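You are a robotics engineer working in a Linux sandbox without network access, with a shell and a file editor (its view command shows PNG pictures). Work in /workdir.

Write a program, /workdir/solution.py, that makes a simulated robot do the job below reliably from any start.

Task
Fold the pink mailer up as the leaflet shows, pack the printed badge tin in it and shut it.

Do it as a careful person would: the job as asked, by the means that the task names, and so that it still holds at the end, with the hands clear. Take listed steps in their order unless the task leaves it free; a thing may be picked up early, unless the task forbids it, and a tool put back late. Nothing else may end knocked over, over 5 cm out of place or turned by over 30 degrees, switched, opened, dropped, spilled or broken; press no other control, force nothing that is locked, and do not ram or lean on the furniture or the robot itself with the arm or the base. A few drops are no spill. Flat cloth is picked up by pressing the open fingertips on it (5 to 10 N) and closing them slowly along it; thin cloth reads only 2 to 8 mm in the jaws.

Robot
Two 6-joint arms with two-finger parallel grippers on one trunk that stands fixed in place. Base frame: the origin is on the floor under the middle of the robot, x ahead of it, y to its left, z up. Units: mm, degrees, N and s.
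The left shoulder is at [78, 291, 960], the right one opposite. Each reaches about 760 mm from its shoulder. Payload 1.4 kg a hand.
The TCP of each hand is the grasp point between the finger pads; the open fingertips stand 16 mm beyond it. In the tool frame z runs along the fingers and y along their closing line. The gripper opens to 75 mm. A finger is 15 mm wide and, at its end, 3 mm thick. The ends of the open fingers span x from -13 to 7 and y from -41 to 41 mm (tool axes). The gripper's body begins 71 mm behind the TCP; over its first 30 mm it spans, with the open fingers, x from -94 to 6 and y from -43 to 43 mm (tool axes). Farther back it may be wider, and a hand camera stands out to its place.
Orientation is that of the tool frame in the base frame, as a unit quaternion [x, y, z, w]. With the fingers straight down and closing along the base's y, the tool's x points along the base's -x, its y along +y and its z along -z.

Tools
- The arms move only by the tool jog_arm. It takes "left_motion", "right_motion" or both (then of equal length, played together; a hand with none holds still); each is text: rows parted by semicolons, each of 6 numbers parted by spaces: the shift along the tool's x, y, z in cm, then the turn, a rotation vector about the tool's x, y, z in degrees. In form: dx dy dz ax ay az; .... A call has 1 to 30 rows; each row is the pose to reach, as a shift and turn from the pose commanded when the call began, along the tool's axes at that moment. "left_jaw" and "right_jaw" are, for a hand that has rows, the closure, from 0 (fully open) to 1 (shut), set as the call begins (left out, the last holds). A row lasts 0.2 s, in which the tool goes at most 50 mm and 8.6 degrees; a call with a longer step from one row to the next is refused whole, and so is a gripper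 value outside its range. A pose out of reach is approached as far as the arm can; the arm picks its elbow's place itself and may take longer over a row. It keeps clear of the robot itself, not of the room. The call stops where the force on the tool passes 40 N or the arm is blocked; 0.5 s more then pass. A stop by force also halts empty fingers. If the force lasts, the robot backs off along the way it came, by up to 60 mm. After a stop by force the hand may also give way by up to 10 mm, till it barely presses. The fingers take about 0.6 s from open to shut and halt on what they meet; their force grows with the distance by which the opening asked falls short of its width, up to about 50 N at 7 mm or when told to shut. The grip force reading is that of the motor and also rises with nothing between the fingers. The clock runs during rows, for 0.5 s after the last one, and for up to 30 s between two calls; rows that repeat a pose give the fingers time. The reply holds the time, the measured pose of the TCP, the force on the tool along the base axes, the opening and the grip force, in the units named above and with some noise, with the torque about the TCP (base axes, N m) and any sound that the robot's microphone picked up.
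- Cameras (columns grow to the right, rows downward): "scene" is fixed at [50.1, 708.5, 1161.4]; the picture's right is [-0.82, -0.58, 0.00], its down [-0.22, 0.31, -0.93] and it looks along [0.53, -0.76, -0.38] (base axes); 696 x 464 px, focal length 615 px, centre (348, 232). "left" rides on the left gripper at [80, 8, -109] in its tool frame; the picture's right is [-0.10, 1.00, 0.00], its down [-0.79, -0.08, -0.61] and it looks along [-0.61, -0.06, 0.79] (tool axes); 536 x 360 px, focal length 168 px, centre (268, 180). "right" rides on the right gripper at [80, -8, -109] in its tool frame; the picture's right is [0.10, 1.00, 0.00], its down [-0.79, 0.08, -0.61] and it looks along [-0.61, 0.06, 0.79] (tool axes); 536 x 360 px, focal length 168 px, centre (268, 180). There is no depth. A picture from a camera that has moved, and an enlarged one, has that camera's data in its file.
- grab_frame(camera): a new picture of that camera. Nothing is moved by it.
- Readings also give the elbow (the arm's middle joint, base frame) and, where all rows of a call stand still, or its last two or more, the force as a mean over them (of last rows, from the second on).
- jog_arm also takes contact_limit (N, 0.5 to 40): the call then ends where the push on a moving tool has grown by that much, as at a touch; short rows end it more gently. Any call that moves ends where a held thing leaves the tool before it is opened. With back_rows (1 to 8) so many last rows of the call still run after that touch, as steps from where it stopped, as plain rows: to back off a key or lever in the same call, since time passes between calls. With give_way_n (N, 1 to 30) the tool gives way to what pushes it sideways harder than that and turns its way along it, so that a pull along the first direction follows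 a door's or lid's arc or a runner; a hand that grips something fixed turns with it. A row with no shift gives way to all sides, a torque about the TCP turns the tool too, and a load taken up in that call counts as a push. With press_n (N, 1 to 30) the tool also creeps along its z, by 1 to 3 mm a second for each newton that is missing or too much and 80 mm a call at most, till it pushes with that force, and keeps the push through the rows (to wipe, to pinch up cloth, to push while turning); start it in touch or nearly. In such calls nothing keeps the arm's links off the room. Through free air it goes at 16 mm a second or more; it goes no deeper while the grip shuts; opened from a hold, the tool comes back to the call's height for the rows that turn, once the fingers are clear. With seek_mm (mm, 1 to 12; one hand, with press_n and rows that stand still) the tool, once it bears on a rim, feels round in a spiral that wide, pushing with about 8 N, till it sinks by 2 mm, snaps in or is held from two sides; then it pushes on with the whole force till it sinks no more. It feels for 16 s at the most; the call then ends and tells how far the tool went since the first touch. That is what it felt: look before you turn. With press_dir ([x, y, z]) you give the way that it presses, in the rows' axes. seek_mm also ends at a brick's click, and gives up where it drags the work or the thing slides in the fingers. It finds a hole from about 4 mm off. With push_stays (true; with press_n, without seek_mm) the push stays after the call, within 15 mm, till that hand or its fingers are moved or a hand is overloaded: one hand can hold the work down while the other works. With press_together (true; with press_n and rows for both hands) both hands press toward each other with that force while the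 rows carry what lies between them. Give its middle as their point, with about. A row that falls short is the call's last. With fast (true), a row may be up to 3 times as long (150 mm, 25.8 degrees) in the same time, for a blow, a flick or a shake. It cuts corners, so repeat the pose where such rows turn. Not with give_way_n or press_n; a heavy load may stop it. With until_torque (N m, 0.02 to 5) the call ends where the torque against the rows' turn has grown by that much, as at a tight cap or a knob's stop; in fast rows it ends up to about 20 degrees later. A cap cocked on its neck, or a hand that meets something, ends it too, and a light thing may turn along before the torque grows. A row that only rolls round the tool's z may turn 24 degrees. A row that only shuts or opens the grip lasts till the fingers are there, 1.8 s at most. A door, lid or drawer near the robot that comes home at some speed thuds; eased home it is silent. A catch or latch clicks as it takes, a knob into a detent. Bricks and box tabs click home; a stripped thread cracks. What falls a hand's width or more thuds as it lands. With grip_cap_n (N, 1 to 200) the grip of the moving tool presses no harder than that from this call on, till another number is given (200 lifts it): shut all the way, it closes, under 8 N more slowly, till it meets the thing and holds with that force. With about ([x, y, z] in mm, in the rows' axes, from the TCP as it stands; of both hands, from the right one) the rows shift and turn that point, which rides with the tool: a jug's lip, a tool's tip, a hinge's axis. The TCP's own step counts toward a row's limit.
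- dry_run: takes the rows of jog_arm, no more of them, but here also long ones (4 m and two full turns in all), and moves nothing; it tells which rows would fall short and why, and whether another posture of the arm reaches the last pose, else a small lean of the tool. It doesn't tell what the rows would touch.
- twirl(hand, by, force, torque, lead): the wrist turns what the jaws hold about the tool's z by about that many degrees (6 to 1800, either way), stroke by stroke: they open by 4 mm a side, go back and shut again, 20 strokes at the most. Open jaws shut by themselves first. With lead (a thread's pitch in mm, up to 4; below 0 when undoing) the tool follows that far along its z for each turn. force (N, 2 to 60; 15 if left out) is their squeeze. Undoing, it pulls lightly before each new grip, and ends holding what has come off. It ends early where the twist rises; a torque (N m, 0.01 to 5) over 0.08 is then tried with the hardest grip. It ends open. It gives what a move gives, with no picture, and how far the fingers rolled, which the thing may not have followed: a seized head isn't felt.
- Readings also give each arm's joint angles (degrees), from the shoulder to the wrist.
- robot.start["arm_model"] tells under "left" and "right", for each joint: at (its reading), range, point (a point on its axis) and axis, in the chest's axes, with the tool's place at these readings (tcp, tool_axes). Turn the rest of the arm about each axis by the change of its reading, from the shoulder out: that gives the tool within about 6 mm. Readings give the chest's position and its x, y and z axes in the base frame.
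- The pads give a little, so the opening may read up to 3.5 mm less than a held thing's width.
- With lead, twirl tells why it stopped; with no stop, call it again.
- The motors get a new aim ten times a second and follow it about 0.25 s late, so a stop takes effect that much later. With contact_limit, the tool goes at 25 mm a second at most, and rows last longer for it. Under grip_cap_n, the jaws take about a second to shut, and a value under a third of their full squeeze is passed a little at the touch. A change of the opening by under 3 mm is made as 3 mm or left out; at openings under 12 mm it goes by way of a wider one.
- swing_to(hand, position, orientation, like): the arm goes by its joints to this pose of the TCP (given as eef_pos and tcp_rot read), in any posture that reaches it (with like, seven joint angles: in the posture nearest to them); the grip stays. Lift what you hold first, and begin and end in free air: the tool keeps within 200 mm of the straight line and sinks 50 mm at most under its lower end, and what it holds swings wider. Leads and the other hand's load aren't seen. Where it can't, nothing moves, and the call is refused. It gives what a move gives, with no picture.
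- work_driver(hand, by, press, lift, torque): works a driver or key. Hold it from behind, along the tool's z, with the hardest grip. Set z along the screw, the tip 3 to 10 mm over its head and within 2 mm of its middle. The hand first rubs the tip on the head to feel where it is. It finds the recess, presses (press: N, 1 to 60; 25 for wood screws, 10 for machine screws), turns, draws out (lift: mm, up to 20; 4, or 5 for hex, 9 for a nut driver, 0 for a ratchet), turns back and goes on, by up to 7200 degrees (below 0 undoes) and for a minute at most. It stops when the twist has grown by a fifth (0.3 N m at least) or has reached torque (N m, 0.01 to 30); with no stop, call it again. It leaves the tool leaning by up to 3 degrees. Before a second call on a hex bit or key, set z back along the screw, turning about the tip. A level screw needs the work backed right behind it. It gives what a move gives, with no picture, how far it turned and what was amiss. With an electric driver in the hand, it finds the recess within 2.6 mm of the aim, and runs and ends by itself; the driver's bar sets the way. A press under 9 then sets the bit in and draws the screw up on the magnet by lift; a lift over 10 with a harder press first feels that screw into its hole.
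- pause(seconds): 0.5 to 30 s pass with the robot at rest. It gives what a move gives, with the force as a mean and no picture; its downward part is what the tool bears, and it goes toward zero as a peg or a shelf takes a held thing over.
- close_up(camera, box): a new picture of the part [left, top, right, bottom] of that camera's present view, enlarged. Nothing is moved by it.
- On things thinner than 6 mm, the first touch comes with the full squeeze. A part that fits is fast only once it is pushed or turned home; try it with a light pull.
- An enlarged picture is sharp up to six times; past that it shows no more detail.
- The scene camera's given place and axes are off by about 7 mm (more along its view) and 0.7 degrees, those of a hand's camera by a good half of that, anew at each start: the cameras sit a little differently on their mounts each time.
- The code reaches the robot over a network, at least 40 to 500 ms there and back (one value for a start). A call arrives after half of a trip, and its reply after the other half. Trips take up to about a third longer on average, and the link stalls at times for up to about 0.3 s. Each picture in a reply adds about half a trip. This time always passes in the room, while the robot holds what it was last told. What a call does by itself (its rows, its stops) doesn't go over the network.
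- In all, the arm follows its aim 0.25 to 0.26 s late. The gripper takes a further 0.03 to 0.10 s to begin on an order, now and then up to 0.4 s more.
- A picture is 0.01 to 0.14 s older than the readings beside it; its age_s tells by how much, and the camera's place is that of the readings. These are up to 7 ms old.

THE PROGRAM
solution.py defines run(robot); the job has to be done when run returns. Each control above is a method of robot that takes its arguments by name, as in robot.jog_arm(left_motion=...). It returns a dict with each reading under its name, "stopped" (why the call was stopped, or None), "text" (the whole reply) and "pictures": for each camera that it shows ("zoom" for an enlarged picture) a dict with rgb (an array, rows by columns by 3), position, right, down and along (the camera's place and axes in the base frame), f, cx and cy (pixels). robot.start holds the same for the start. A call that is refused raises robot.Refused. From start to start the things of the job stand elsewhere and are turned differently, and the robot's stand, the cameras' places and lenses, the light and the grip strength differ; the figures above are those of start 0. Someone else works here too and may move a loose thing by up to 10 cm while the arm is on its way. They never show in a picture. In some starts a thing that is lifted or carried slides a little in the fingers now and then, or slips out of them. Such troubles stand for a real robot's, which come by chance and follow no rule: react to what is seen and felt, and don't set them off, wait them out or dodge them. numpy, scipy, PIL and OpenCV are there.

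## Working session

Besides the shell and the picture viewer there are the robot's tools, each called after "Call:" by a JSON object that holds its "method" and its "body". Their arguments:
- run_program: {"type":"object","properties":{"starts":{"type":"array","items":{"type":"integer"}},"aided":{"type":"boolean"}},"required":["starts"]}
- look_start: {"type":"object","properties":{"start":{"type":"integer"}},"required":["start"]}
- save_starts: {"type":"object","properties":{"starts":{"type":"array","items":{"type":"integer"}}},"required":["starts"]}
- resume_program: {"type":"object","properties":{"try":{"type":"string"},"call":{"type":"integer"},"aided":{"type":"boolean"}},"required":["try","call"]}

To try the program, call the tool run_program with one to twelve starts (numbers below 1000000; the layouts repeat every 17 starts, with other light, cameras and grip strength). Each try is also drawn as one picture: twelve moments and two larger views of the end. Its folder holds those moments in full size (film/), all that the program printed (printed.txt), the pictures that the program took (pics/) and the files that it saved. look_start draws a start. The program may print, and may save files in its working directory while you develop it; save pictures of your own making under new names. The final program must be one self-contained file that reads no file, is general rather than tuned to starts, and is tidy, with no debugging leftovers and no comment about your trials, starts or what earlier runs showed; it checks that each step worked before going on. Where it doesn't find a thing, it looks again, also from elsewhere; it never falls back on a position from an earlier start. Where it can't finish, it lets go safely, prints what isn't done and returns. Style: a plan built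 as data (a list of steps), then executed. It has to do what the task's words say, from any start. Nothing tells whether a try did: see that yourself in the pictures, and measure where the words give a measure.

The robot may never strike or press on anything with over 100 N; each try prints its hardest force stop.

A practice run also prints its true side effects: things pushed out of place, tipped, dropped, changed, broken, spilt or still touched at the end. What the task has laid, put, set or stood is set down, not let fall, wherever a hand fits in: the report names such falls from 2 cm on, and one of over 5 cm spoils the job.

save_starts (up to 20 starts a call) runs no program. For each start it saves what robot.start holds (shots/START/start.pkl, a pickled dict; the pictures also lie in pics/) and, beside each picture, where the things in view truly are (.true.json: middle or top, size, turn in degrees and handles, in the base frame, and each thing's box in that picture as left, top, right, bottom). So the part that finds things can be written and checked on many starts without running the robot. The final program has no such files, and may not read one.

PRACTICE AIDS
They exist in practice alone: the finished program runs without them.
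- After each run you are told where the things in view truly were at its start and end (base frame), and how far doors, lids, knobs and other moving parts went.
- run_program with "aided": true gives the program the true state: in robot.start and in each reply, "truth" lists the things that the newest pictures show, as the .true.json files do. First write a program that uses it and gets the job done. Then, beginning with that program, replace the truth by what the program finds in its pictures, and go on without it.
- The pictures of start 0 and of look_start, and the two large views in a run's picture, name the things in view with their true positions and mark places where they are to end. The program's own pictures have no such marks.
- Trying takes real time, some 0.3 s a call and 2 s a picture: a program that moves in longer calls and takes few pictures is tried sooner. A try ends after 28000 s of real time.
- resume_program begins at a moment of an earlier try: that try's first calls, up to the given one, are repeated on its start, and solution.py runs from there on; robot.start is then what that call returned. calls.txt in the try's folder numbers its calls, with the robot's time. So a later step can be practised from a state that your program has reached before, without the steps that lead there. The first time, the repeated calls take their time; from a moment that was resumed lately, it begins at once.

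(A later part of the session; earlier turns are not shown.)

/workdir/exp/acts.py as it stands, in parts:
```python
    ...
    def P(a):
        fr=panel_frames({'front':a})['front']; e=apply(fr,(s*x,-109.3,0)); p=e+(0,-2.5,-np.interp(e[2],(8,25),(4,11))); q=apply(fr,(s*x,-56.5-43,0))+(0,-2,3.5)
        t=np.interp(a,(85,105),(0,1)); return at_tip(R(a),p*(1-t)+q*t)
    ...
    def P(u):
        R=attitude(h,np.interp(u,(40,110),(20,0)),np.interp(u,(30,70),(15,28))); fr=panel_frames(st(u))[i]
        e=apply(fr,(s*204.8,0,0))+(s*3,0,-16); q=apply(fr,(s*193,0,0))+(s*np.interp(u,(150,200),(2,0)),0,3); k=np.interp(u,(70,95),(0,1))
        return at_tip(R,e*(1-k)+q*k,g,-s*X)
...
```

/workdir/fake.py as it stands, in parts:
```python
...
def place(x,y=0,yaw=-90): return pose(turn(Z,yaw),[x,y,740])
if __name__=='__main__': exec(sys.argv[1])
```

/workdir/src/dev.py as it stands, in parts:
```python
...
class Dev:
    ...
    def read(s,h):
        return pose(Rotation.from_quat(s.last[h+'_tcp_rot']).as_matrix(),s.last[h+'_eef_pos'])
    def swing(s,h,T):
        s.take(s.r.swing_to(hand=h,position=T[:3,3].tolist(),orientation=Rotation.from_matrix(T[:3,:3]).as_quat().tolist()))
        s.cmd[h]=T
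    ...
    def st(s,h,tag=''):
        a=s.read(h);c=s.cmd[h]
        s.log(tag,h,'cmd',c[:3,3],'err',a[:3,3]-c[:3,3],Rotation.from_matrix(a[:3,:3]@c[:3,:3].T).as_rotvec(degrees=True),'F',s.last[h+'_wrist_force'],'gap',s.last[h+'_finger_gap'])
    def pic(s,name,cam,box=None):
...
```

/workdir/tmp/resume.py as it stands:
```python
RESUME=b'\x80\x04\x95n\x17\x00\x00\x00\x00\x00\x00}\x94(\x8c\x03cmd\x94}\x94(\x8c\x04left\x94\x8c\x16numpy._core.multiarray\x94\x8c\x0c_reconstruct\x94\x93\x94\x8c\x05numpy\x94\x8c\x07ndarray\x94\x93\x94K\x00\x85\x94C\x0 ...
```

View /workdir/tmp/m0.png

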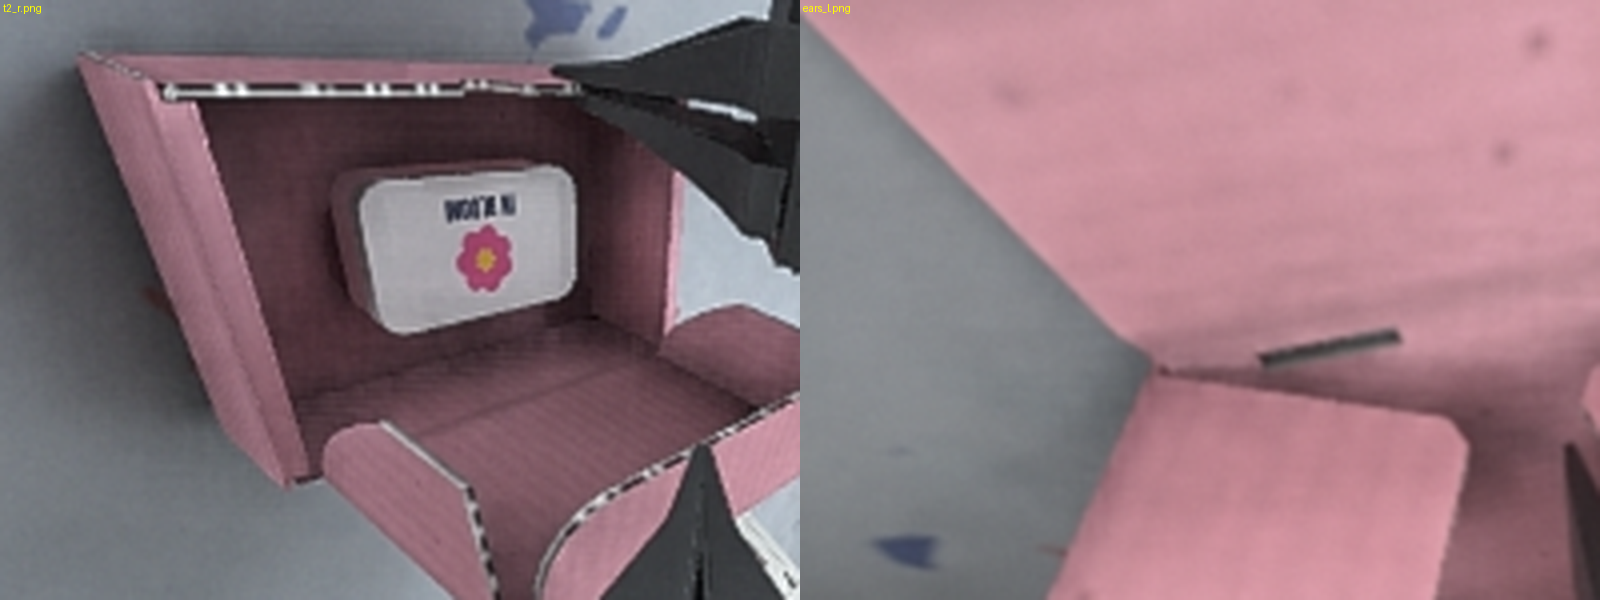

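```bash
cd /workdir; mkdir -p fin; cat > fin/a_kin.py <<'E'
"""Folds the pink mailer up from its flat blank, packs the badge tin in it and shuts it."""
import itertools
import math
from collections import namedtuple

import cv2
import numpy as np
from scipy.optimize import least_squares, minimize
from scipy.spatial.transform import Rotation

# ---------------------------------------------------------------- poses (mm, degrees)

X, Y, Z = np.eye(3)
inv, norm, ramp = np.linalg.inv, np.linalg.norm, np.interp
TABLE = 740.0


def sin(degrees):
    return math.sin(math.radians(degrees))


def cos(degrees):
    return math.cos(math.radians(degrees))


def unit(v):
    return np.asarray(v, float) / np.maximum(norm(v, axis=-1, keepdims=True), 1e-9)


def turn(axis, degrees):
    return cv2.Rodrigues(np.multiply(axis, math.radians(degrees)))[0]


def pose(rot=np.eye(3), at=(0, 0, 0)):
    out = np.eye(4)
    out[:3, :3], out[:3, 3] = rot, at
    return out


def apply(frame, points):
    return np.asarray(points, float) @ frame[:3, :3].T + frame[:3, 3]


def from_six(six):
    return pose(turn(six[3:], 1), six[:3])


def to_six(frame):
    return np.r_[frame[:3, 3], Rotation.from_matrix(frame[:3, :3]).as_rotvec(degrees=True)]


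def on_table(place):
    """The frame of a thing that lies on the table at (x, y, yaw)."""
    return pose(turn(Z, place[2]), (place[0], place[1], TABLE))


def between(a, b, share):
    return a @ from_six(to_six(inv(a) @ b) * share)


def apart(a, b):
    """Distance and angle between two poses."""
    return norm(to_six(inv(a) @ b).reshape(2, 3), axis=1)


def shifted(frame, *by):
    return pose(at=by) @ frame


def backed(tool, mm):
    return tool @ pose(at=(0, 0, -mm))


def steps(a, b, step):
    return np.linspace(a, b, int(abs(b - a) / step) + 2)


# ---------------------------------------------------------------- the arms' geometry

HANDS = ("left", "right")
SIDE = {"left": 1.0, "right": -1.0}
OTHER = {"left": "right", "right": "left"}
HAND_DOWN = np.diag([-1.0, 1.0, -1.0])
JOINT_RANGE = np.array([[-148, 173], [-88, 118], [2, 175], [-88, 88], [2, 178], [-118, 118]], float)
UPPER_ARM, FOREARM, FOREARM_RISE = 264.0, math.hypot(245, 60), math.atan2(60, 245)
WRIST_LINK, WRIST_IN_TOOL = 74.0, np.array([-44.0, 0.0, -166.3])
TIP, FULL_GAP = 16.0, 75.0


def tip_of(tool):
    return apply(tool, (0, 0, TIP))


def arm_points(hand, q):
    """Shoulder, elbow, the two wrist points and the tool pose at six joint angles."""
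    s = SIDE[hand]
    rot = turn(Z, -s * q[0])
    shoulder = np.array([60, 300 * s, 960]) + 20 * rot[:, 0]
    rot = rot @ turn(Y, q[1])
    elbow = shoulder + UPPER_ARM * rot[:, 2]
    rot = rot @ turn(Y, q[2] - 90)
    wrist = elbow + rot @ [245, 0, 60]
    rot = rot @ turn(Y, q[3] - 90)
    hub = wrist - WRIST_LINK * rot[:, 2]
    rot = rot @ turn(X, s * (q[4] - 90)) @ turn(Z, s * q[5]) @ HAND_DOWN
    return shoulder, elbow, wrist, hub, pose(rot, hub - rot @ WRIST_IN_TOOL)


def joints(hand, tool):
    """Joint angles that give a tool pose, and their least distance from a limit."""
    s = SIDE[hand]
    hub = apply(tool, WRIST_IN_TOOL) - [60, 300 * s, 960]
    azimuth = math.degrees(math.atan2(hub[1], hub[0]))
    m = turn(Z, -azimuth) @ tool[:3, :3] @ HAND_DOWN
    pitch, lean, roll = math.atan2(m[0, 2], m[2, 2]), -math.asin(np.clip(m[1, 2], -1, 1)), math.atan2(m[1, 0], m[1, 1])
    out = math.hypot(hub[0], hub[1]) - 20 + WRIST_LINK * math.sin(pitch)
    up = hub[2] + WRIST_LINK * math.cos(pitch)
    lacking = math.hypot(out, up) - (UPPER_ARM + FOREARM - 2)
    bend = math.acos(np.clip((out ** 2 + up ** 2 - UPPER_ARM ** 2 - FOREARM ** 2) / (2 * UPPER_ARM * FOREARM), -1, 1))
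    lift = math.atan2(out, up) - math.atan2(FOREARM * math.sin(bend), UPPER_ARM + FOREARM * math.cos(bend))
    elbow = bend + FOREARM_RISE
    q = np.degrees([0, lift, elbow, pitch - lift - elbow + math.pi, s * lean + math.pi / 2, s * roll])
    q[0] = -s * azimuth
    q[3] = (q[3] + 180) % 360 - 180
    return q, min((q - JOINT_RANGE[:, 0]).min(), (JOINT_RANGE[:, 1] - q).min(), -lacking / 2)


def jacobian(hand, q, in_tool=(0, 0, TIP)):
    """How far a point of the tool moves for a radian of each joint; a row for each joint."""
    s = SIDE[hand]
    shoulder, elbow, wrist, hub, tool = arm_points(hand, q)
    across = turn(Z, -s * q[0])[:, 1]
    axes = np.array([-s * Z, across, across, across, s * np.cross(across, unit(wrist - hub)), -s * tool[:3, 2]])
    return np.cross(axes, apply(tool, in_tool) - np.array([(60, 300 * s, 960), shoulder, elbow, wrist, hub, hub]))


def finger_points(length, step=2.0):
    """Points on the last part of a shut finger, in the tool's frame."""
    depth = np.arange(0, length + 0.1, step)
    back, thick = ramp(depth, (0, 49, 78), (-6, -48, -94)), ramp(depth, (0, 27, 70), (1.8, 6.7, 22))
    return np.vstack([np.c_[6 + (back - 6) * along, thick * out, TIP - depth]
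                      for along, out in ((0, 0), (0, 1), (0.25, 1), (0.5, 1), (0.75, 0.8), (1, 0.6), (1, 0))])


def arm_balls(hand, tool, gap):
    """Balls (x, y, z, radius) that roughly fill a hand and its arm."""
    balls = []
    for depth in (2, 7, 13, 20, 28, 38, 50, 62, 74):
        back, radius = ramp(depth, (0, 49, 78), (-4, -44, -84)), ramp(depth, (0, 27, 70), (4, 6, 15))
        balls += [(x, s * (gap / 2 + radius - 3), TIP - depth, radius)
                  for x in steps(7 - radius, back, 14) for s in (-1, 1)]
    balls += [(x, y, -82, 15) for x in steps(-82, -6, 20) for y in steps(-36, 36, 16)]
    balls += [(-44, 0, z, 36) for z in (-115, -140, -166)]
    balls += [(x, 8 * SIDE[hand], -122, 9) for x in (0, 15, 30, 45, 60)] + [(88, 8 * SIDE[hand], -120, 22)]
    balls = np.array(balls, float)
    balls[:, :3] = apply(tool, balls[:, :3])
    q = joints(hand, tool)[0]
    shoulder, elbow, wrist, hub, _ = arm_points(hand, q)
    motor = hub + 50 * np.cross(turn(Z, -SIDE[hand] * q[0])[:, 1], unit(wrist - hub))
    links = [np.linspace(a, b, n) for a, b, n in ((motor, hub, 3), (hub, wrist, 3), (wrist, elbow, 7))]
    return np.vstack([balls, np.insert(np.vstack(links), 3, 37, axis=1)])


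E
cat > fin/b_box.py <<'E'
# ---------------------------------------------------------------- the mailer's geometry
# Its frame: origin on the table under the middle of its floor, x to its right, y toward the lid.
# A crease's angle is 0 in the flat blank and 90 in the shut box.

BOARD = 2.8
OUT = {"left": -1.0, "right": 1.0}
Panel = namedtuple("Panel", "parent crease axis outline")


def both_halves(half):
    return half + [(-x, y) for x, y in reversed(half) if x]


def die_cut():
    """The panels of the flat blank, each after the one that it hangs on."""
    ear = [(91, 60.1), (139.2, 60.3), (143, 64.2), (143, 91.5), (117.4, 105.8), (91, 107.3)]
    wing = [(82.9, 112.6), (89.8, 114.2), (96.3, 117.5), (105.7, 125.7), (112.1, 133.6), (123.4, 152.5),
            (126.7, 160), (126.7, 197.9), (82.9, 213.4)]
    inner = [(153.3, 53.6), (204.8, 50.6), (204.8, 41.2), (207.8, 38.7), (207.8, 20.9), (204.8, 18.5)]
    outer = [(93.2, 56.5), (99.4, 58), (147.1, 58)]
    cut = {
        "floor": (None, (0, 0), (0, 0), both_halves([(93.2, -56.5), (93.2, 56.5)])),
        "front": ("floor", (0, -56.5), (0, -1), both_halves(
            [(0, -98.3), (4.7, -99.3), (9.6, -104), (10.9, -109.3), (91, -109.3), (91, -56.5)])),
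        "back": ("floor", (0, 56.5), (0, 1), both_halves([(91, 56.5), (91, 109.4)])),
        "lid": ("back", (0, 109.4), (0, 1), both_halves([(82.9, 109.4), (82.9, 219.9)])),
        "tuck": ("lid", (0, 219.1), (0, 1), both_halves(
            [(77.8, 219.9), (77.8, 246.4), (76.5, 253), (71.9, 260.1), (64.7, 265), (57.1, 266.8)])),
    }
    for side, s in OUT.items():
        for name, parent, crease, outline in (
                ("front ear", "front", 90.0, [(x, -y) for x, y in ear]),
                ("back ear", "back", 90.0, ear),
                ("wing", "lid", 81.9, wing),
                ("outer", "floor", 93.2, outer + [(x, -y) for x, y in reversed(outer)]),
                ("top", side + " outer", 146.3, [(147.1, 53.6), (153.3, 53.6), (153.3, -53.6), (147.1, -53.6)]),
                ("inner", side + " top", 153.3, inner + [(x, -y) for x, y in reversed(inner)])):
            cut[f"{side} {name}"] = (parent, (s * crease, 0), (s, 0), [(s * x, y) for x, y in outline])
    panels = {}
    for name, (parent, crease, way, outline) in cut.items():
        outline = np.array(outline, float)
        outline = outline[::int(np.sign(cv2.contourArea(outline.astype(np.float32), True)))]
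        panels[name] = Panel(parent, np.array([*crease, BOARD / 2]), np.array([way[1], -way[0], 0.0]), outline)
    return panels


PANELS = die_cut()
CREASES = list(PANELS)[1:]
SLOTS = [np.array([(-2.5, -11.8), (-2.5, 11.8), (2.5, 11.8), (2.5, -11.8)]) + (x, y)
         for x in (-87.2, 87.2) for y in (-29.8, 29.8)]


def panel_frames(angles):
    """For each panel, the move that takes it from the flat blank to its place at these crease angles."""
    frames = {"floor": np.eye(4)}
    for name in CREASES:
        parent, crease, axis, _ = PANELS[name]
        rot = turn(axis, angles.get(name, 0.0))
        frames[name] = frames[parent] @ pose(rot, crease - rot @ crease)
    return frames


def inside(outline, points):
    a, b = outline[:, None], np.roll(outline, -1, 0)[:, None]
    x, y = points[:, 0], points[:, 1]
    crossing = (a[..., 1] > y) != (b[..., 1] > y)
    left = ((b - a)[..., 0] * (y - a[..., 1]) - (b - a)[..., 1] * (x - a[..., 0])) * np.sign((b - a)[..., 1]) > 0
    return (crossing & left).sum(0) % 2 == 1


def panel_chart():
    """The number of the panel at each half millimetre of the flat blank, or -1."""
    chart = np.full((1100, 1100), -1, np.int8)
    shapes = [(k, panel.outline) for k, panel in enumerate(PANELS.values())] + [(-1, slot) for slot in SLOTS]
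    for k, outline in shapes:
        cv2.fillPoly(chart, [np.round((outline + 275) * 32).astype(np.int32)], k, shift=4)
    return chart


CHART = panel_chart()


def panel_at(points):
    cell = np.clip(points[..., :2] * 2 + 550.5, 0, 1099).astype(int)
    return CHART[cell[..., 1], cell[..., 0]]


def along_outline(outline, step):
    """Evenly spread points of an outline, each with the way that the outline runs there."""
    for a, b in zip(outline, np.roll(outline, -1, 0)):
        count = round(norm(b - a) / step)
        for k in range(count):
            yield (*(a + (b - a) * (k + 0.5) / count), 0, *unit(b - a), 0)


def panel_rims(step=6.0):
    """Points round all panels: their panel, place, direction, and whether the card is cut there or creased."""
    outlines = [(k, panel.outline) for k, panel in enumerate(PANELS.values())] + [(0, slot) for slot in SLOTS]
    rows = np.array([(k, *point) for k, outline in outlines for point in along_outline(outline, step)])
    owner, point, way = rows[:, 0].astype(int), rows[:, 1:4], rows[:, 4:]
    return owner, point, way, panel_at(point + np.cross(way, Z)) < 0


RIM_PANEL, RIM, RIM_WAY, RIM_CUT = panel_rims()
FACE = np.array([(x, y, BOARD / 2) for x in range(-198, 199, 12) for y in range(-102, 262, 12)])
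FACE = FACE[np.all([panel_at(FACE + aside) >= 0 for aside in (3 * X, -3 * X, 3 * Y, -3 * Y, 0)], 0)]
FACE_PANEL = panel_at(FACE)


def carried(frames, owners, points):
    """Where points of the flat blank are when their panels stand at these frames."""
    return np.einsum("nij,nj->ni", frames[owners, :3, :3], points) + frames[owners, :3, 3]


def standing(place, angles):
    return on_table(place) @ np.array(list(panel_frames(angles).values()))


E
cat > fin/d_see.py <<'E'
# ---------------------------------------------------------------- seeing the mailer

DIRECTIONS = 16
Rim = namedtuple("Rim", "panel point round pixel normal weight")


def sample(image, pixels):
    pixels = pixels.astype(np.float32)
    return cv2.remap(image, pixels[..., 0], pixels[..., 1], cv2.INTER_LINEAR, borderMode=cv2.BORDER_REPLICATE)


def nearest_drop(level, strength, pixels, normals, reach):
    """How far along each normal the picture falls most steeply, and how steeply by the second measure."""
    along = np.arange(-reach - 1.5, reach + 1.6, 0.5)
    lines = pixels[:, None] + normals[:, None] * along[:, None]
    drop, steep = (values[:, :-2] - values[:, 2:] for values in (sample(level, lines), sample(strength, lines)))
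    along = along[1:-1]
    peaks = (steep >= np.roll(steep, 1, 1)) & (steep >= np.roll(steep, -1, 1)) & (abs(along) <= reach)
    best = (np.minimum(steep, 0.08) * peaks * np.exp(-(along / reach) ** 2)).argmax(1)
    rows = np.arange(len(best))
    share = np.clip(drop - 0.4 * drop[rows, best, None], 1e-9, None) * (abs(along - along[best, None]) < 1.6)
    return share @ along / share.sum(1), (steep * peaks)[rows, best]


class View:
    """A picture with its camera's pose, its pinkness, and where the hands hide things."""

    def __init__(self, picture, camera, balls):
        self.camera, self.f = camera, picture["f"]
        self.centre = np.array([picture["cx"], picture["cy"]]) - 0.5
        self.rgb = cv2.GaussianBlur(picture["rgb"].astype(np.float32), (0, 0), 0.7)
        self.size = np.array(self.rgb.shape[1::-1])
        red, green, blue = cv2.split(self.rgb)
        self.tint = red + 0.7 * blue - 1.7 * green
        self.pink = self.tint / (red + 25)
        self.free = self.depth_of_balls(apply(inv(camera), balls[:, :3]), balls[:, 3])
        self.to_edge = self.edge_distances()

    def depth_of_balls(self, centres, radii):
        centres, radii = (v[norm(centres, axis=1) > radii + 20] for v in (centres, radii))
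        rays = unit(self.rays(np.mgrid[1.5:self.size[0]:4, 1.5:self.size[1]:4].T))
        reach = rays @ centres.T
        met = (reach > 0) & (norm(centres, axis=1) ** 2 - reach ** 2 < radii ** 2)
        depth = np.where(met, (reach - radii) * rays[..., 2:], 1e4).min(-1).astype(np.float32)
        return cv2.resize(cv2.erode(depth, None), self.size, interpolation=cv2.INTER_NEAREST)

    def edge_distances(self):
        """For each direction, the distance from each pixel to a place where pink ends in that direction."""
        dx, dy = (cv2.Sobel(self.pink, cv2.CV_32F, *order) for order in ((1, 0), (0, 1)))
        edge = cv2.Canny((dx * 1000).astype(np.int16), (dy * 1000).astype(np.int16), 140, 220, L2gradient=True) > 0
        edge &= cv2.dilate(self.pink, np.ones((5, 5))) > 0.1
        way = np.arctan2(-dy, -dx) * DIRECTIONS / math.tau
        off = [abs((way - k + DIRECTIONS / 2) % DIRECTIONS - DIRECTIONS / 2) > 1.1 for k in range(DIRECTIONS)]
        return np.array([cv2.distanceTransform((other | ~edge).astype(np.uint8), cv2.DIST_L2, 3) for other in off])

    def rays(self, pixels):
        return np.insert((pixels - self.centre) / self.f, 2, 1, axis=-1)

    def pixels(self, local):
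        return local[..., :2] / np.maximum(local[..., 2:], 1) * self.f + self.centre

    def cells(self, local):
        """Row and column of points given in the camera's frame, and which of them are in plain view."""
        pixels = self.pixels(local)
        column, row = np.moveaxis(np.clip(pixels + 0.5, 0, self.size - 1).astype(int), -1, 0)
        shown = (pixels > 2).all(-1) & (pixels < self.size - 3).all(-1)
        return row, column, shown & (local[..., 2] > 20) & (local[..., 2] < self.free[row, column])

    def rim(self, frames):
        """The points of the mailer's rims at which pink should be seen to end; frames are in the camera's frame."""
        back = inv(frames)
        eyes = back[:, :3, 3]
        eye = eyes[RIM_PANEL]
        point = RIM + np.outer(np.where(RIM_CUT, eye[:, 2] > BOARD / 2, 0.5), BOARD * Z)
        local = carried(frames, RIM_PANEL, point)
        keep = self.cells(local)[2] & (abs(unit(eye - point)[:, 2]) > 0.08)
        panel, way, cut, point, local, eye = (v[keep] for v in (RIM_PANEL, RIM_WAY, RIM_CUT, point, local, eye))
        pixel = self.pixels(local)
        run = self.pixels(carried(frames, panel, point + way)) - pixel
        normal = unit(run)[:, ::-1] * (-1, 1) * np.sign(eye[:, 2:] - BOARD / 2)
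        band = ((self.pixels(carried(frames, panel, point * (1, 1, -1) + BOARD * Z)) - pixel) * normal).sum(1)
        scale = self.f / local[:, 2]

        def depth_of_card(pixels):
            rays = self.rays(pixels) @ frames[:, :3, :3]
            depth = (BOARD / 2 - eyes[:, 2:]) / (rays[..., 2] + 1e-9)
            number = np.arange(len(frames))[:, None]
            met = (panel_at(eyes[:, None] + rays * depth[..., None]) == number) & (depth > 0) & (panel != number)
            return np.where(met, depth, np.inf).min(0)

        here, beyond = (depth_of_card(pixel + normal * out[:, None]) for out in (-scale, 1 + 3 * scale))
        keep = (np.minimum(here, beyond) > local[:, 2] + np.where(cut, 1, -3)) & (np.isinf(beyond) | (band > 0.9))
        weight = np.minimum(1, 2 * norm(run, axis=1)) * np.where(cut, 1, 0.6)
        return Rim(*(v[keep] for v in (panel, point, ~cut * scale * BOARD / 2, pixel, normal, weight)))

    def on_edges(self, local, normals, slack):
        row, column, shown = self.cells(local)
        way = np.round(np.arctan2(normals[:, 1], normals[:, 0]) * DIRECTIONS / math.tau).astype(int)
        slack = 1 + slack * self.f / np.maximum(local[..., 2], 20)
        return shown / (1 + (self.to_edge[way, row, column].clip(max=99) / slack) ** 2)

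    def agreement(self, frames, slack):
        """How well a mailer with its panels at these frames explains the picture."""
        frames = inv(self.camera) @ frames
        rim = self.rim(frames)
        row, column, shown = self.cells(carried(frames, FACE_PANEL, FACE))
        found = self.on_edges(carried(frames, rim.panel, rim.point), rim.normal, slack)
        return rim.weight @ (found - 0.35) - 0.4 * (shown & (self.pink[row, column] < 0.07)).sum()

    def match(self, frames, reach):
        """The rim's points moved to where the picture shows them, and the share of them that it shows."""
        rim = self.rim(frames)
        if not len(rim.panel):
            return rim, 0.0
        out, steep = nearest_drop(self.tint, self.pink, rim.pixel + rim.normal * rim.round[:, None], rim.normal, reach)
        found = steep > 0.02
        return Rim(*(v[found] for v in rim._replace(pixel=rim.pixel + rim.normal * out[:, None]))), found.mean()

    def misses(self, frames, rim):
        return ((self.pixels(carried(frames, rim.panel, rim.point)) - rim.pixel) * rim.normal).sum(1) * rim.weight


def robust_step(misses, x, prior, spread, scale):
    """One Gauss-Newton step that heeds outliers little; also gives the information matrix."""
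    now = misses(x)
    slope = np.array([misses(x + nudge) - now for nudge in 0.01 * np.eye(len(x))]).T / 0.01
    step = np.zeros(len(x))
    for _ in range(4):
        weighted = slope.T / (scale ** 2 + (now + slope @ step) ** 2) / 4
        information = weighted @ slope + np.diag(spread ** -2.0)
        step = -np.linalg.solve(information, weighted @ now + (x - prior) / spread ** 2)
    return x + step, information


def refine_mailer(views, place, angles):
    """Fits the mailer's place and crease angles to the rims; also gives the share of the rims that is seen."""
    count = 3 + len(CREASES)
    x = prior = np.r_[place, [angles[name] for name in CREASES], np.zeros(6 * len(views))]
    spread = np.r_[6, 6, 3, np.full(len(CREASES), 3), np.tile([0.6] * 3 + [0.2] * 3, len(views))]

    def frames(x):
        world = standing(x[:3], dict(zip(CREASES, x[3:count])))
        return [inv(view.camera @ from_six(six)) @ world for view, six in zip(views, x[count:].reshape(-1, 6))]

    for reach in (7, 5, 4, 3, 2, 2):
        rims, shares = zip(*(view.match(local, reach) for view, local in zip(views, frames(x))))
        x, information = robust_step(lambda x: np.concatenate(
            [view.misses(local, rim) for view, local, rim in zip(views, frames(x), rims)]), x, prior, spread, reach / 5)
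    found = np.array([len(rim.panel) for rim in rims])
    return x[:3], dict(zip(CREASES, x[3:count])), found.sum() / max((found / np.maximum(shares, 0.01)).sum(), 40)


def search_place(views, place, angles, span, step):
    """The place, up to so far from a given one, at which the mailer's rims best meet the pictures' edges."""
    shifts = np.array(list(itertools.product(np.arange(-span, span + 1, step), repeat=2)))
    yaws = np.arange(-span / 4, span / 4 + 0.1, step / 2)
    frames, score = standing(place, angles), 0
    for view in views:
        rim = view.rim(inv(view.camera) @ frames)
        points = carried(frames, rim.panel, rim.point) - (*place[:2], 0)
        moved = np.insert(shifts + place[:2], 2, 0, axis=1)[:, None]
        score = score + np.array([view.on_edges(apply(inv(view.camera), points @ turn(Z, yaw).T + moved),
                                                rim.normal, step * 0.6) @ rim.weight for yaw in yaws])
    yaw, shift = np.unravel_index(score.argmax(), score.shape)
    return place + np.r_[shifts[shift], yaws[yaw]]


def fit_mailer(views, place, angles, unsure, span=24):
    """Finds the mailer near a place. Creases named in unsure may be anywhere in the range given there."""
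    expected, angles = angles, dict(angles)

    def merit(name, angle):
        frames = standing(place, {**angles, name: angle})
        return sum(view.agreement(frames, 2.5) for view in views) - min(abs(angle - expected[name]) / 8, 2.5)

    place = search_place(views, place, angles, span, 4 if span < 50 else 8)
    for _ in range(min(len(unsure), 2)):
        for name, (low, high) in unsure.items():
            angles[name] = max(steps(low, high, 2 if name in ("back", "lid") else 4), key=lambda a: merit(name, a))
    return refine_mailer(views, place, angles)


E
cat > tmp/t1.py <<'E'
import glob,pickle,time,sys
from PIL import Image
exec(''.join(open(f'fin/{n}.py').read() for n in ('a_kin','b_box','d_see')))
np.set_printoptions(precision=1,suppress=True,linewidth=200)
CAL={'left':([0.22,-0.82,-0.1,-1.16,0.45,1.28],[0,.16,.12,.21,.41,0],[-2,1.62,-1.2],[-2.98,0.44,2.09,-0.33,-0.19,0.13]),'right':([0.16,-0.41,0.12,2.15,0.27,1.33],[0,.05,.11,.46,.15,0],[12.76,-2.16,-.43],[-3.02,0.7,4.46,-0.06,0.19,0.43])}
def true(h,T):
    q=joints(h,T)[0]; g=jacobian(h,q,(-40,0,-115))@-Z/100
    return pose(at=CAL[h][2])@arm_points(h,q+CAL[h][0]+CAL[h][1]*g+np.array([0,0,0,.11,.07,0])*np.tanh(g*30))[-1]
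def load(f):
    p=pickle.load(open(f,'rb')); h='left' if f.endswith('_l.pkl') else 'right'
    C=pose(Rotation.from_matrix(np.column_stack([p['right'],p['down'],p['along']])).as_matrix(),p['position'])
    T={k:true(k,p['read'][k]) for k in HANDS}
    return p,View(p,T[h]@inv(p['read'][h])@C@inv(from_six(np.array(CAL[h][3]))),np.vstack([arm_balls(k,T[k],p['last'][k+'_finger_gap']) for k in HANDS]))
def truth(T):
    ang={k:0. for k in CREASES}
    for k,v in T.items():
        if 'now' in v: ang[k.replace(' wall top',' top').replace(' wall','').replace('lid wing','wing').replace(' flap','')]=v['now']
    m=T['pink mailer']; return np.array([*m['centre'][:2],m['yaw']]),ang
def draw(v,place,ang,S=1.5):
    im=cv2.resize(v.rgb*np.where(v.free<1e3,.6,1)[...,None]+np.where(v.free<1e3,40,0)[...,None]*[0,1,0],None,fx=S,fy=S).astype(np.uint8); r=v.rim(inv(v.camera)@standing(place,ang))
    for p,n in zip(r.pixel,r.normal): cv2.line(im,tuple(((p+.5)*S).astype(int)),tuple(((p+.5+n*2)*S).astype(int)),(255,255,0))
    return im
def sh(k): return ''.join(w[0] for w in k.split()) if ' ' in k else k
if __name__=='__main__':
  rng=np.random.default_rng(0); ims=[]
  for n in sys.argv[1:]:
   for stem in sorted({f[:-6] for f in glob.glob(f'runs/{n}_[lr].pkl')}):
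    t=time.time(); P,V=zip(*[load(f) for f in sorted(glob.glob(stem+'_[lr].pkl'))]); t1=time.time()
    pl,ang=truth(P[-1]['truth']); a0={k:v+rng.normal()*2*(abs(v)>5) for k,v in ang.items()}
    q,a,s=fit_mailer(V,pl+rng.normal(size=3)*[6,6,2],a0,{})
    print(stem[5:8],stem.split('/')[-1],len(V),q-pl,f'{s:.2f} {t1-t:.1f}s {time.time()-t1:.1f}s',' '.join(f'{sh(k)}={ang[k]:.0f}{a[k]-ang[k]:+.1f}' for k in CREASES if abs(a[k]-ang[k])>2.5 and abs(a[k]-a0[k])>1))
    if len(ims)<4: ims+=[draw(v,q,a) for v in V]
  ims+=[ims[0]*0]*3
  Image.fromarray(np.vstack([np.hstack(ims[:2]),np.hstack(ims[2:4])])).save('tmp/m0.png')
E
python3 tmp/t1.py 043*/t2 037*/squared '030*/*' '035*/*' '036*/*rest' '038*/side' '041*/packed' '047*/*' 2>&1 | tail -40
```

```text
043 t2 2 [-1.   0.9 -0.3] 0.92 0.3s 0.1s 
037 squared 2 [ 1.7 -0.7 -0.2] 0.60 0.2s 0.1s 
030 arest 2 [ 3.3 -6.7 -1. ] 0.55 0.2s 0.1s 
030 backtop 1 [-0.8 -1.1  0.3] 0.81 0.1s 0.1s 
030 brest 2 [-1.7  1.6 -0.2] 0.57 0.2s 0.1s front=0-2.6
030 peeled 2 [ 0.9  0.6 -0.2] 0.52 0.2s 0.1s 
030 start 2 [ 1.5  0.3 -0.1] 0.56 0.2s 0.1s rfe=0+3.3
035 f156 1 [2.9 2.4 0.7] 0.87 0.1s 0.1s 
035 f92 1 [2.6 1.1 0.5] 0.81 0.1s 0.1s 
035 flat 1 [-1.4 -1.1  0. ] 0.93 0.1s 0.1s 
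035 flatrest 2 [-0.9 -1.   0.3] 0.67 0.2s 0.1s lid=0+4.0
035 frest 2 [-0.8 -1.3  0.7] 0.41 0.2s 0.1s 
036 lbackrest 1 [ 0.7  2.1 -0. ] 0.92 0.1s 0.1s rw=0+2.8
036 lfrontrest 1 [ 0.4  2.1 -0. ] 0.85 0.1s 0.1s 
036 rbackrest 1 [ 0.1 -2.  -0.1] 0.94 0.1s 0.1s 
036 rfrontrest 1 [ 0.4 -0.8  0.1] 0.88 0.1s 0.1s 
038 side 2 [0.2 0.5 0.5] 0.60 0.2s 0.1s 
041 packed 2 [-1.2  1.9 -0.2] 0.88 0.2s 0.1s lt=80-4.3 ro=90+3.0
047 both 2 [-0.9  0.1 -0.3] 0.96 0.2s 0.1s 
047 c58 2 [-1.   0.9 -0. ] 0.91 0.2s 0.1s 
047 c73 2 [-1.1  0.6  0.3] 0.95 0.2s 0.1s lo=90-2.6
047 c90 2 [-1.5 -0.6 -0.2] 0.97 0.2s 0.1s rt=80-4.8
047 end 2 [-0.8  0.1 -0.2] 0.98 0.2s 0.1s 
047 f10 2 [-1.4  0.7 -0.1] 0.98 0.2s 0.1s 
047 f20 2 [-3.3  2.   0.3] 0.94 0.2s 0.1s lbe=90-7.2
047 in 2 [-0.9 -0.6 -0.3] 0.99 0.2s 0.1s 
047 off 2 [-0.7 -0.7 -0.4] 0.96 0.2s 0.1s 
047 tucked 2 [ 0.6 -0.8  0.1] 0.94 0.2s 0.1s tuck=107+2.5
```

View /workdir/tmp/m0.png

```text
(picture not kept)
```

```bash
cd /workdir; ls fin
grep -h -i -E "stopp|reach|refus" runs/*/log.txt | cut -c1-260 | sort | uniq | head -20; python3 - <<'E'
import pickle
s=pickle.load(open('/workdir/shots/3/start.pkl','rb')); print(s['chest position'],s['chest axes']); print(s['text'][-600:])
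for i in range(0,17,3):
    s=pickle.load(open(f'/workdir/shots/{i}/start.pkl','rb')); print(s['chest position'],s['chest axes'][0])
E
cat exp/e3.py
```

```text
a_kin.py
b_box.py
d_see.py
[1] left hand out of reach, approached as far as the arm can: row 11 (row 11: the arm would meet the robot's body; short by 10.0 mm and 5.0 degrees)
[1] right hand out of reach, approached as far as the arm can: row 9 (row 9: the arm would meet the other arm; short by 7.0 mm and 3.0 degrees)
[24] STOPPED stopped in row 7 (left hand): the force on the tool passed its limit at 40 N (the readings are from after the stop); the commanded pose is now the measured one
[2] right hand out of reach, approached as far as the arm can: row 1 (row 1: the arm would meet the other arm; short by 22.0 mm and 8.0 degrees)
[335] STOPPED stopped in row 1 (right hand): the force on the tool passed its limit at 40 N (the readings are from after the stop); the commanded pose is now the measured one
[3] right hand out of reach, approached as far as the arm can: row 1 (row 1: the arm would meet the other arm; short by 33.0 mm and 8.0 degrees)
[423] left hand out of reach, approached as far as the arm can: row 5 (row 5: the arm would meet the robot's body; short by 6.0 mm and 1.0 degrees)
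[4] left hand out of reach, approached as far as the arm can: row 12 (row 12: the arm would meet the robot's body; short by 6.0 mm and 5.0 degrees)
[0.0, 0.1, 959.8] [[1.0, -0.0004, 0.0], [0.0004, 1.0, 0.0], [0.0, 0.0, 1.0]]
[-0.7, 0.6, 0.9]
left_wrist_torque: [-0.01, 0.01, 0.0]
left_finger_gap: 74.9
left_finger_force: 0.0
left_joint angles: [32.4, 18.1, 0.0, 89.5, 72.2, 89.5, 32.2]
left_elbow: [146.0, 245.1, 1210.9]
right_eef_pos: [260.1, -464.6, 1019.7]
right_tcp_rot: [0.003, 1.0, -0.01, 0.0]
right_wrist_force: [0.8, -0.4, -0.3]
right_wrist_torque: [-0.05, 0.0, 0.0]
right_finger_gap: 74.9
right_finger_force: 0.1
right_joint angles: [-33.5, 4.8, 0.0, 90.5, 84.0, 90.9, -33.2]
right_elbow: [94.9, -323.0, 1223.1]
chest position: [0.0, 0.1, 959.8]
chest axes: [[1.0, -0.0004, 0.0], [0.0004, 1.0, 0.0], [0.0, 0.0, 1.0]]
[-0.1, 0.2, 960.0] [1.0, -0.0004, 0.0]
[0.0, 0.1, 959.8] [1.0, -0.0004, 0.0]
[-0.1, -0.1, 960.0] [1.0, -0.0004, 0.0]
[0.1, -0.1, 960.2] [1.0, -0.0004, 0.0]
[0.1, 0.1, 960.2] [1.0, -0.0004, 0.0]
[-0.2, 0.1, 960.0] [1.0, -0.0004, 0.0]
def run(robot):
    d=Dev(robot); d.scene=robot.start['pictures']['scene']; B=boxframe(d)
    rng=np.random.default_rng(1)
    for h in SIDE:
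        s=SIDE[h]; o='left' if s<0 else 'right'
        d.swing(o,pose(HAND_DOWN,[300,-s*400,930]))
        d.swing(h,pose(HAND_DOWN,[330,s*80,900]))
        d.go(**{h[0]+'j':1})
        k=0
        while k<20:
            tip=[rng.uniform(280,440),30+s*rng.uniform(-60,180),740+rng.uniform(25,150)]
            z=turn(X,-s*rng.uniform(-10,50))@turn(Y,rng.uniform(-30,25))@-Z
            T=tool(tip,z,turn(Z,-s*rng.uniform(-50,140))@-X)
            if joints(h,T)[1]<8 or apply(T,[95,0,-100])[2]<790 or apply(T,[-94,0,-60])[2]<790 or apply(T,[95,0,-100])[0]<200 or apply(T,[-44,0,-160])[0]<240: continue
            if min(joints(h,between(d.cmd[h],T,t))[1] for t in np.linspace(0,1,10))<2: continue
            r=d.go(**{h:[T,T]})
            if 'reach' in r['text']:
                d.swing(h,pose(HAND_DOWN,[330,s*80,900])); continue
            d.pic(f'{h}{k:02d}',h); k+=1
        d.swing(h,pose(turn(Z,-s*45)@HAND_DOWN,[350,52,790]))
        d.pic(f'{h}_shut',h,[178,120,358,240])
        d.go(**{h:[d.cmd[h]]*5,h[0]+'j':0})
        d.pic(f'{h}_open',h,[178,120,358,240])
        d.go(**{h:pose(at=(0,0,100))@d.cmd[h]})
```

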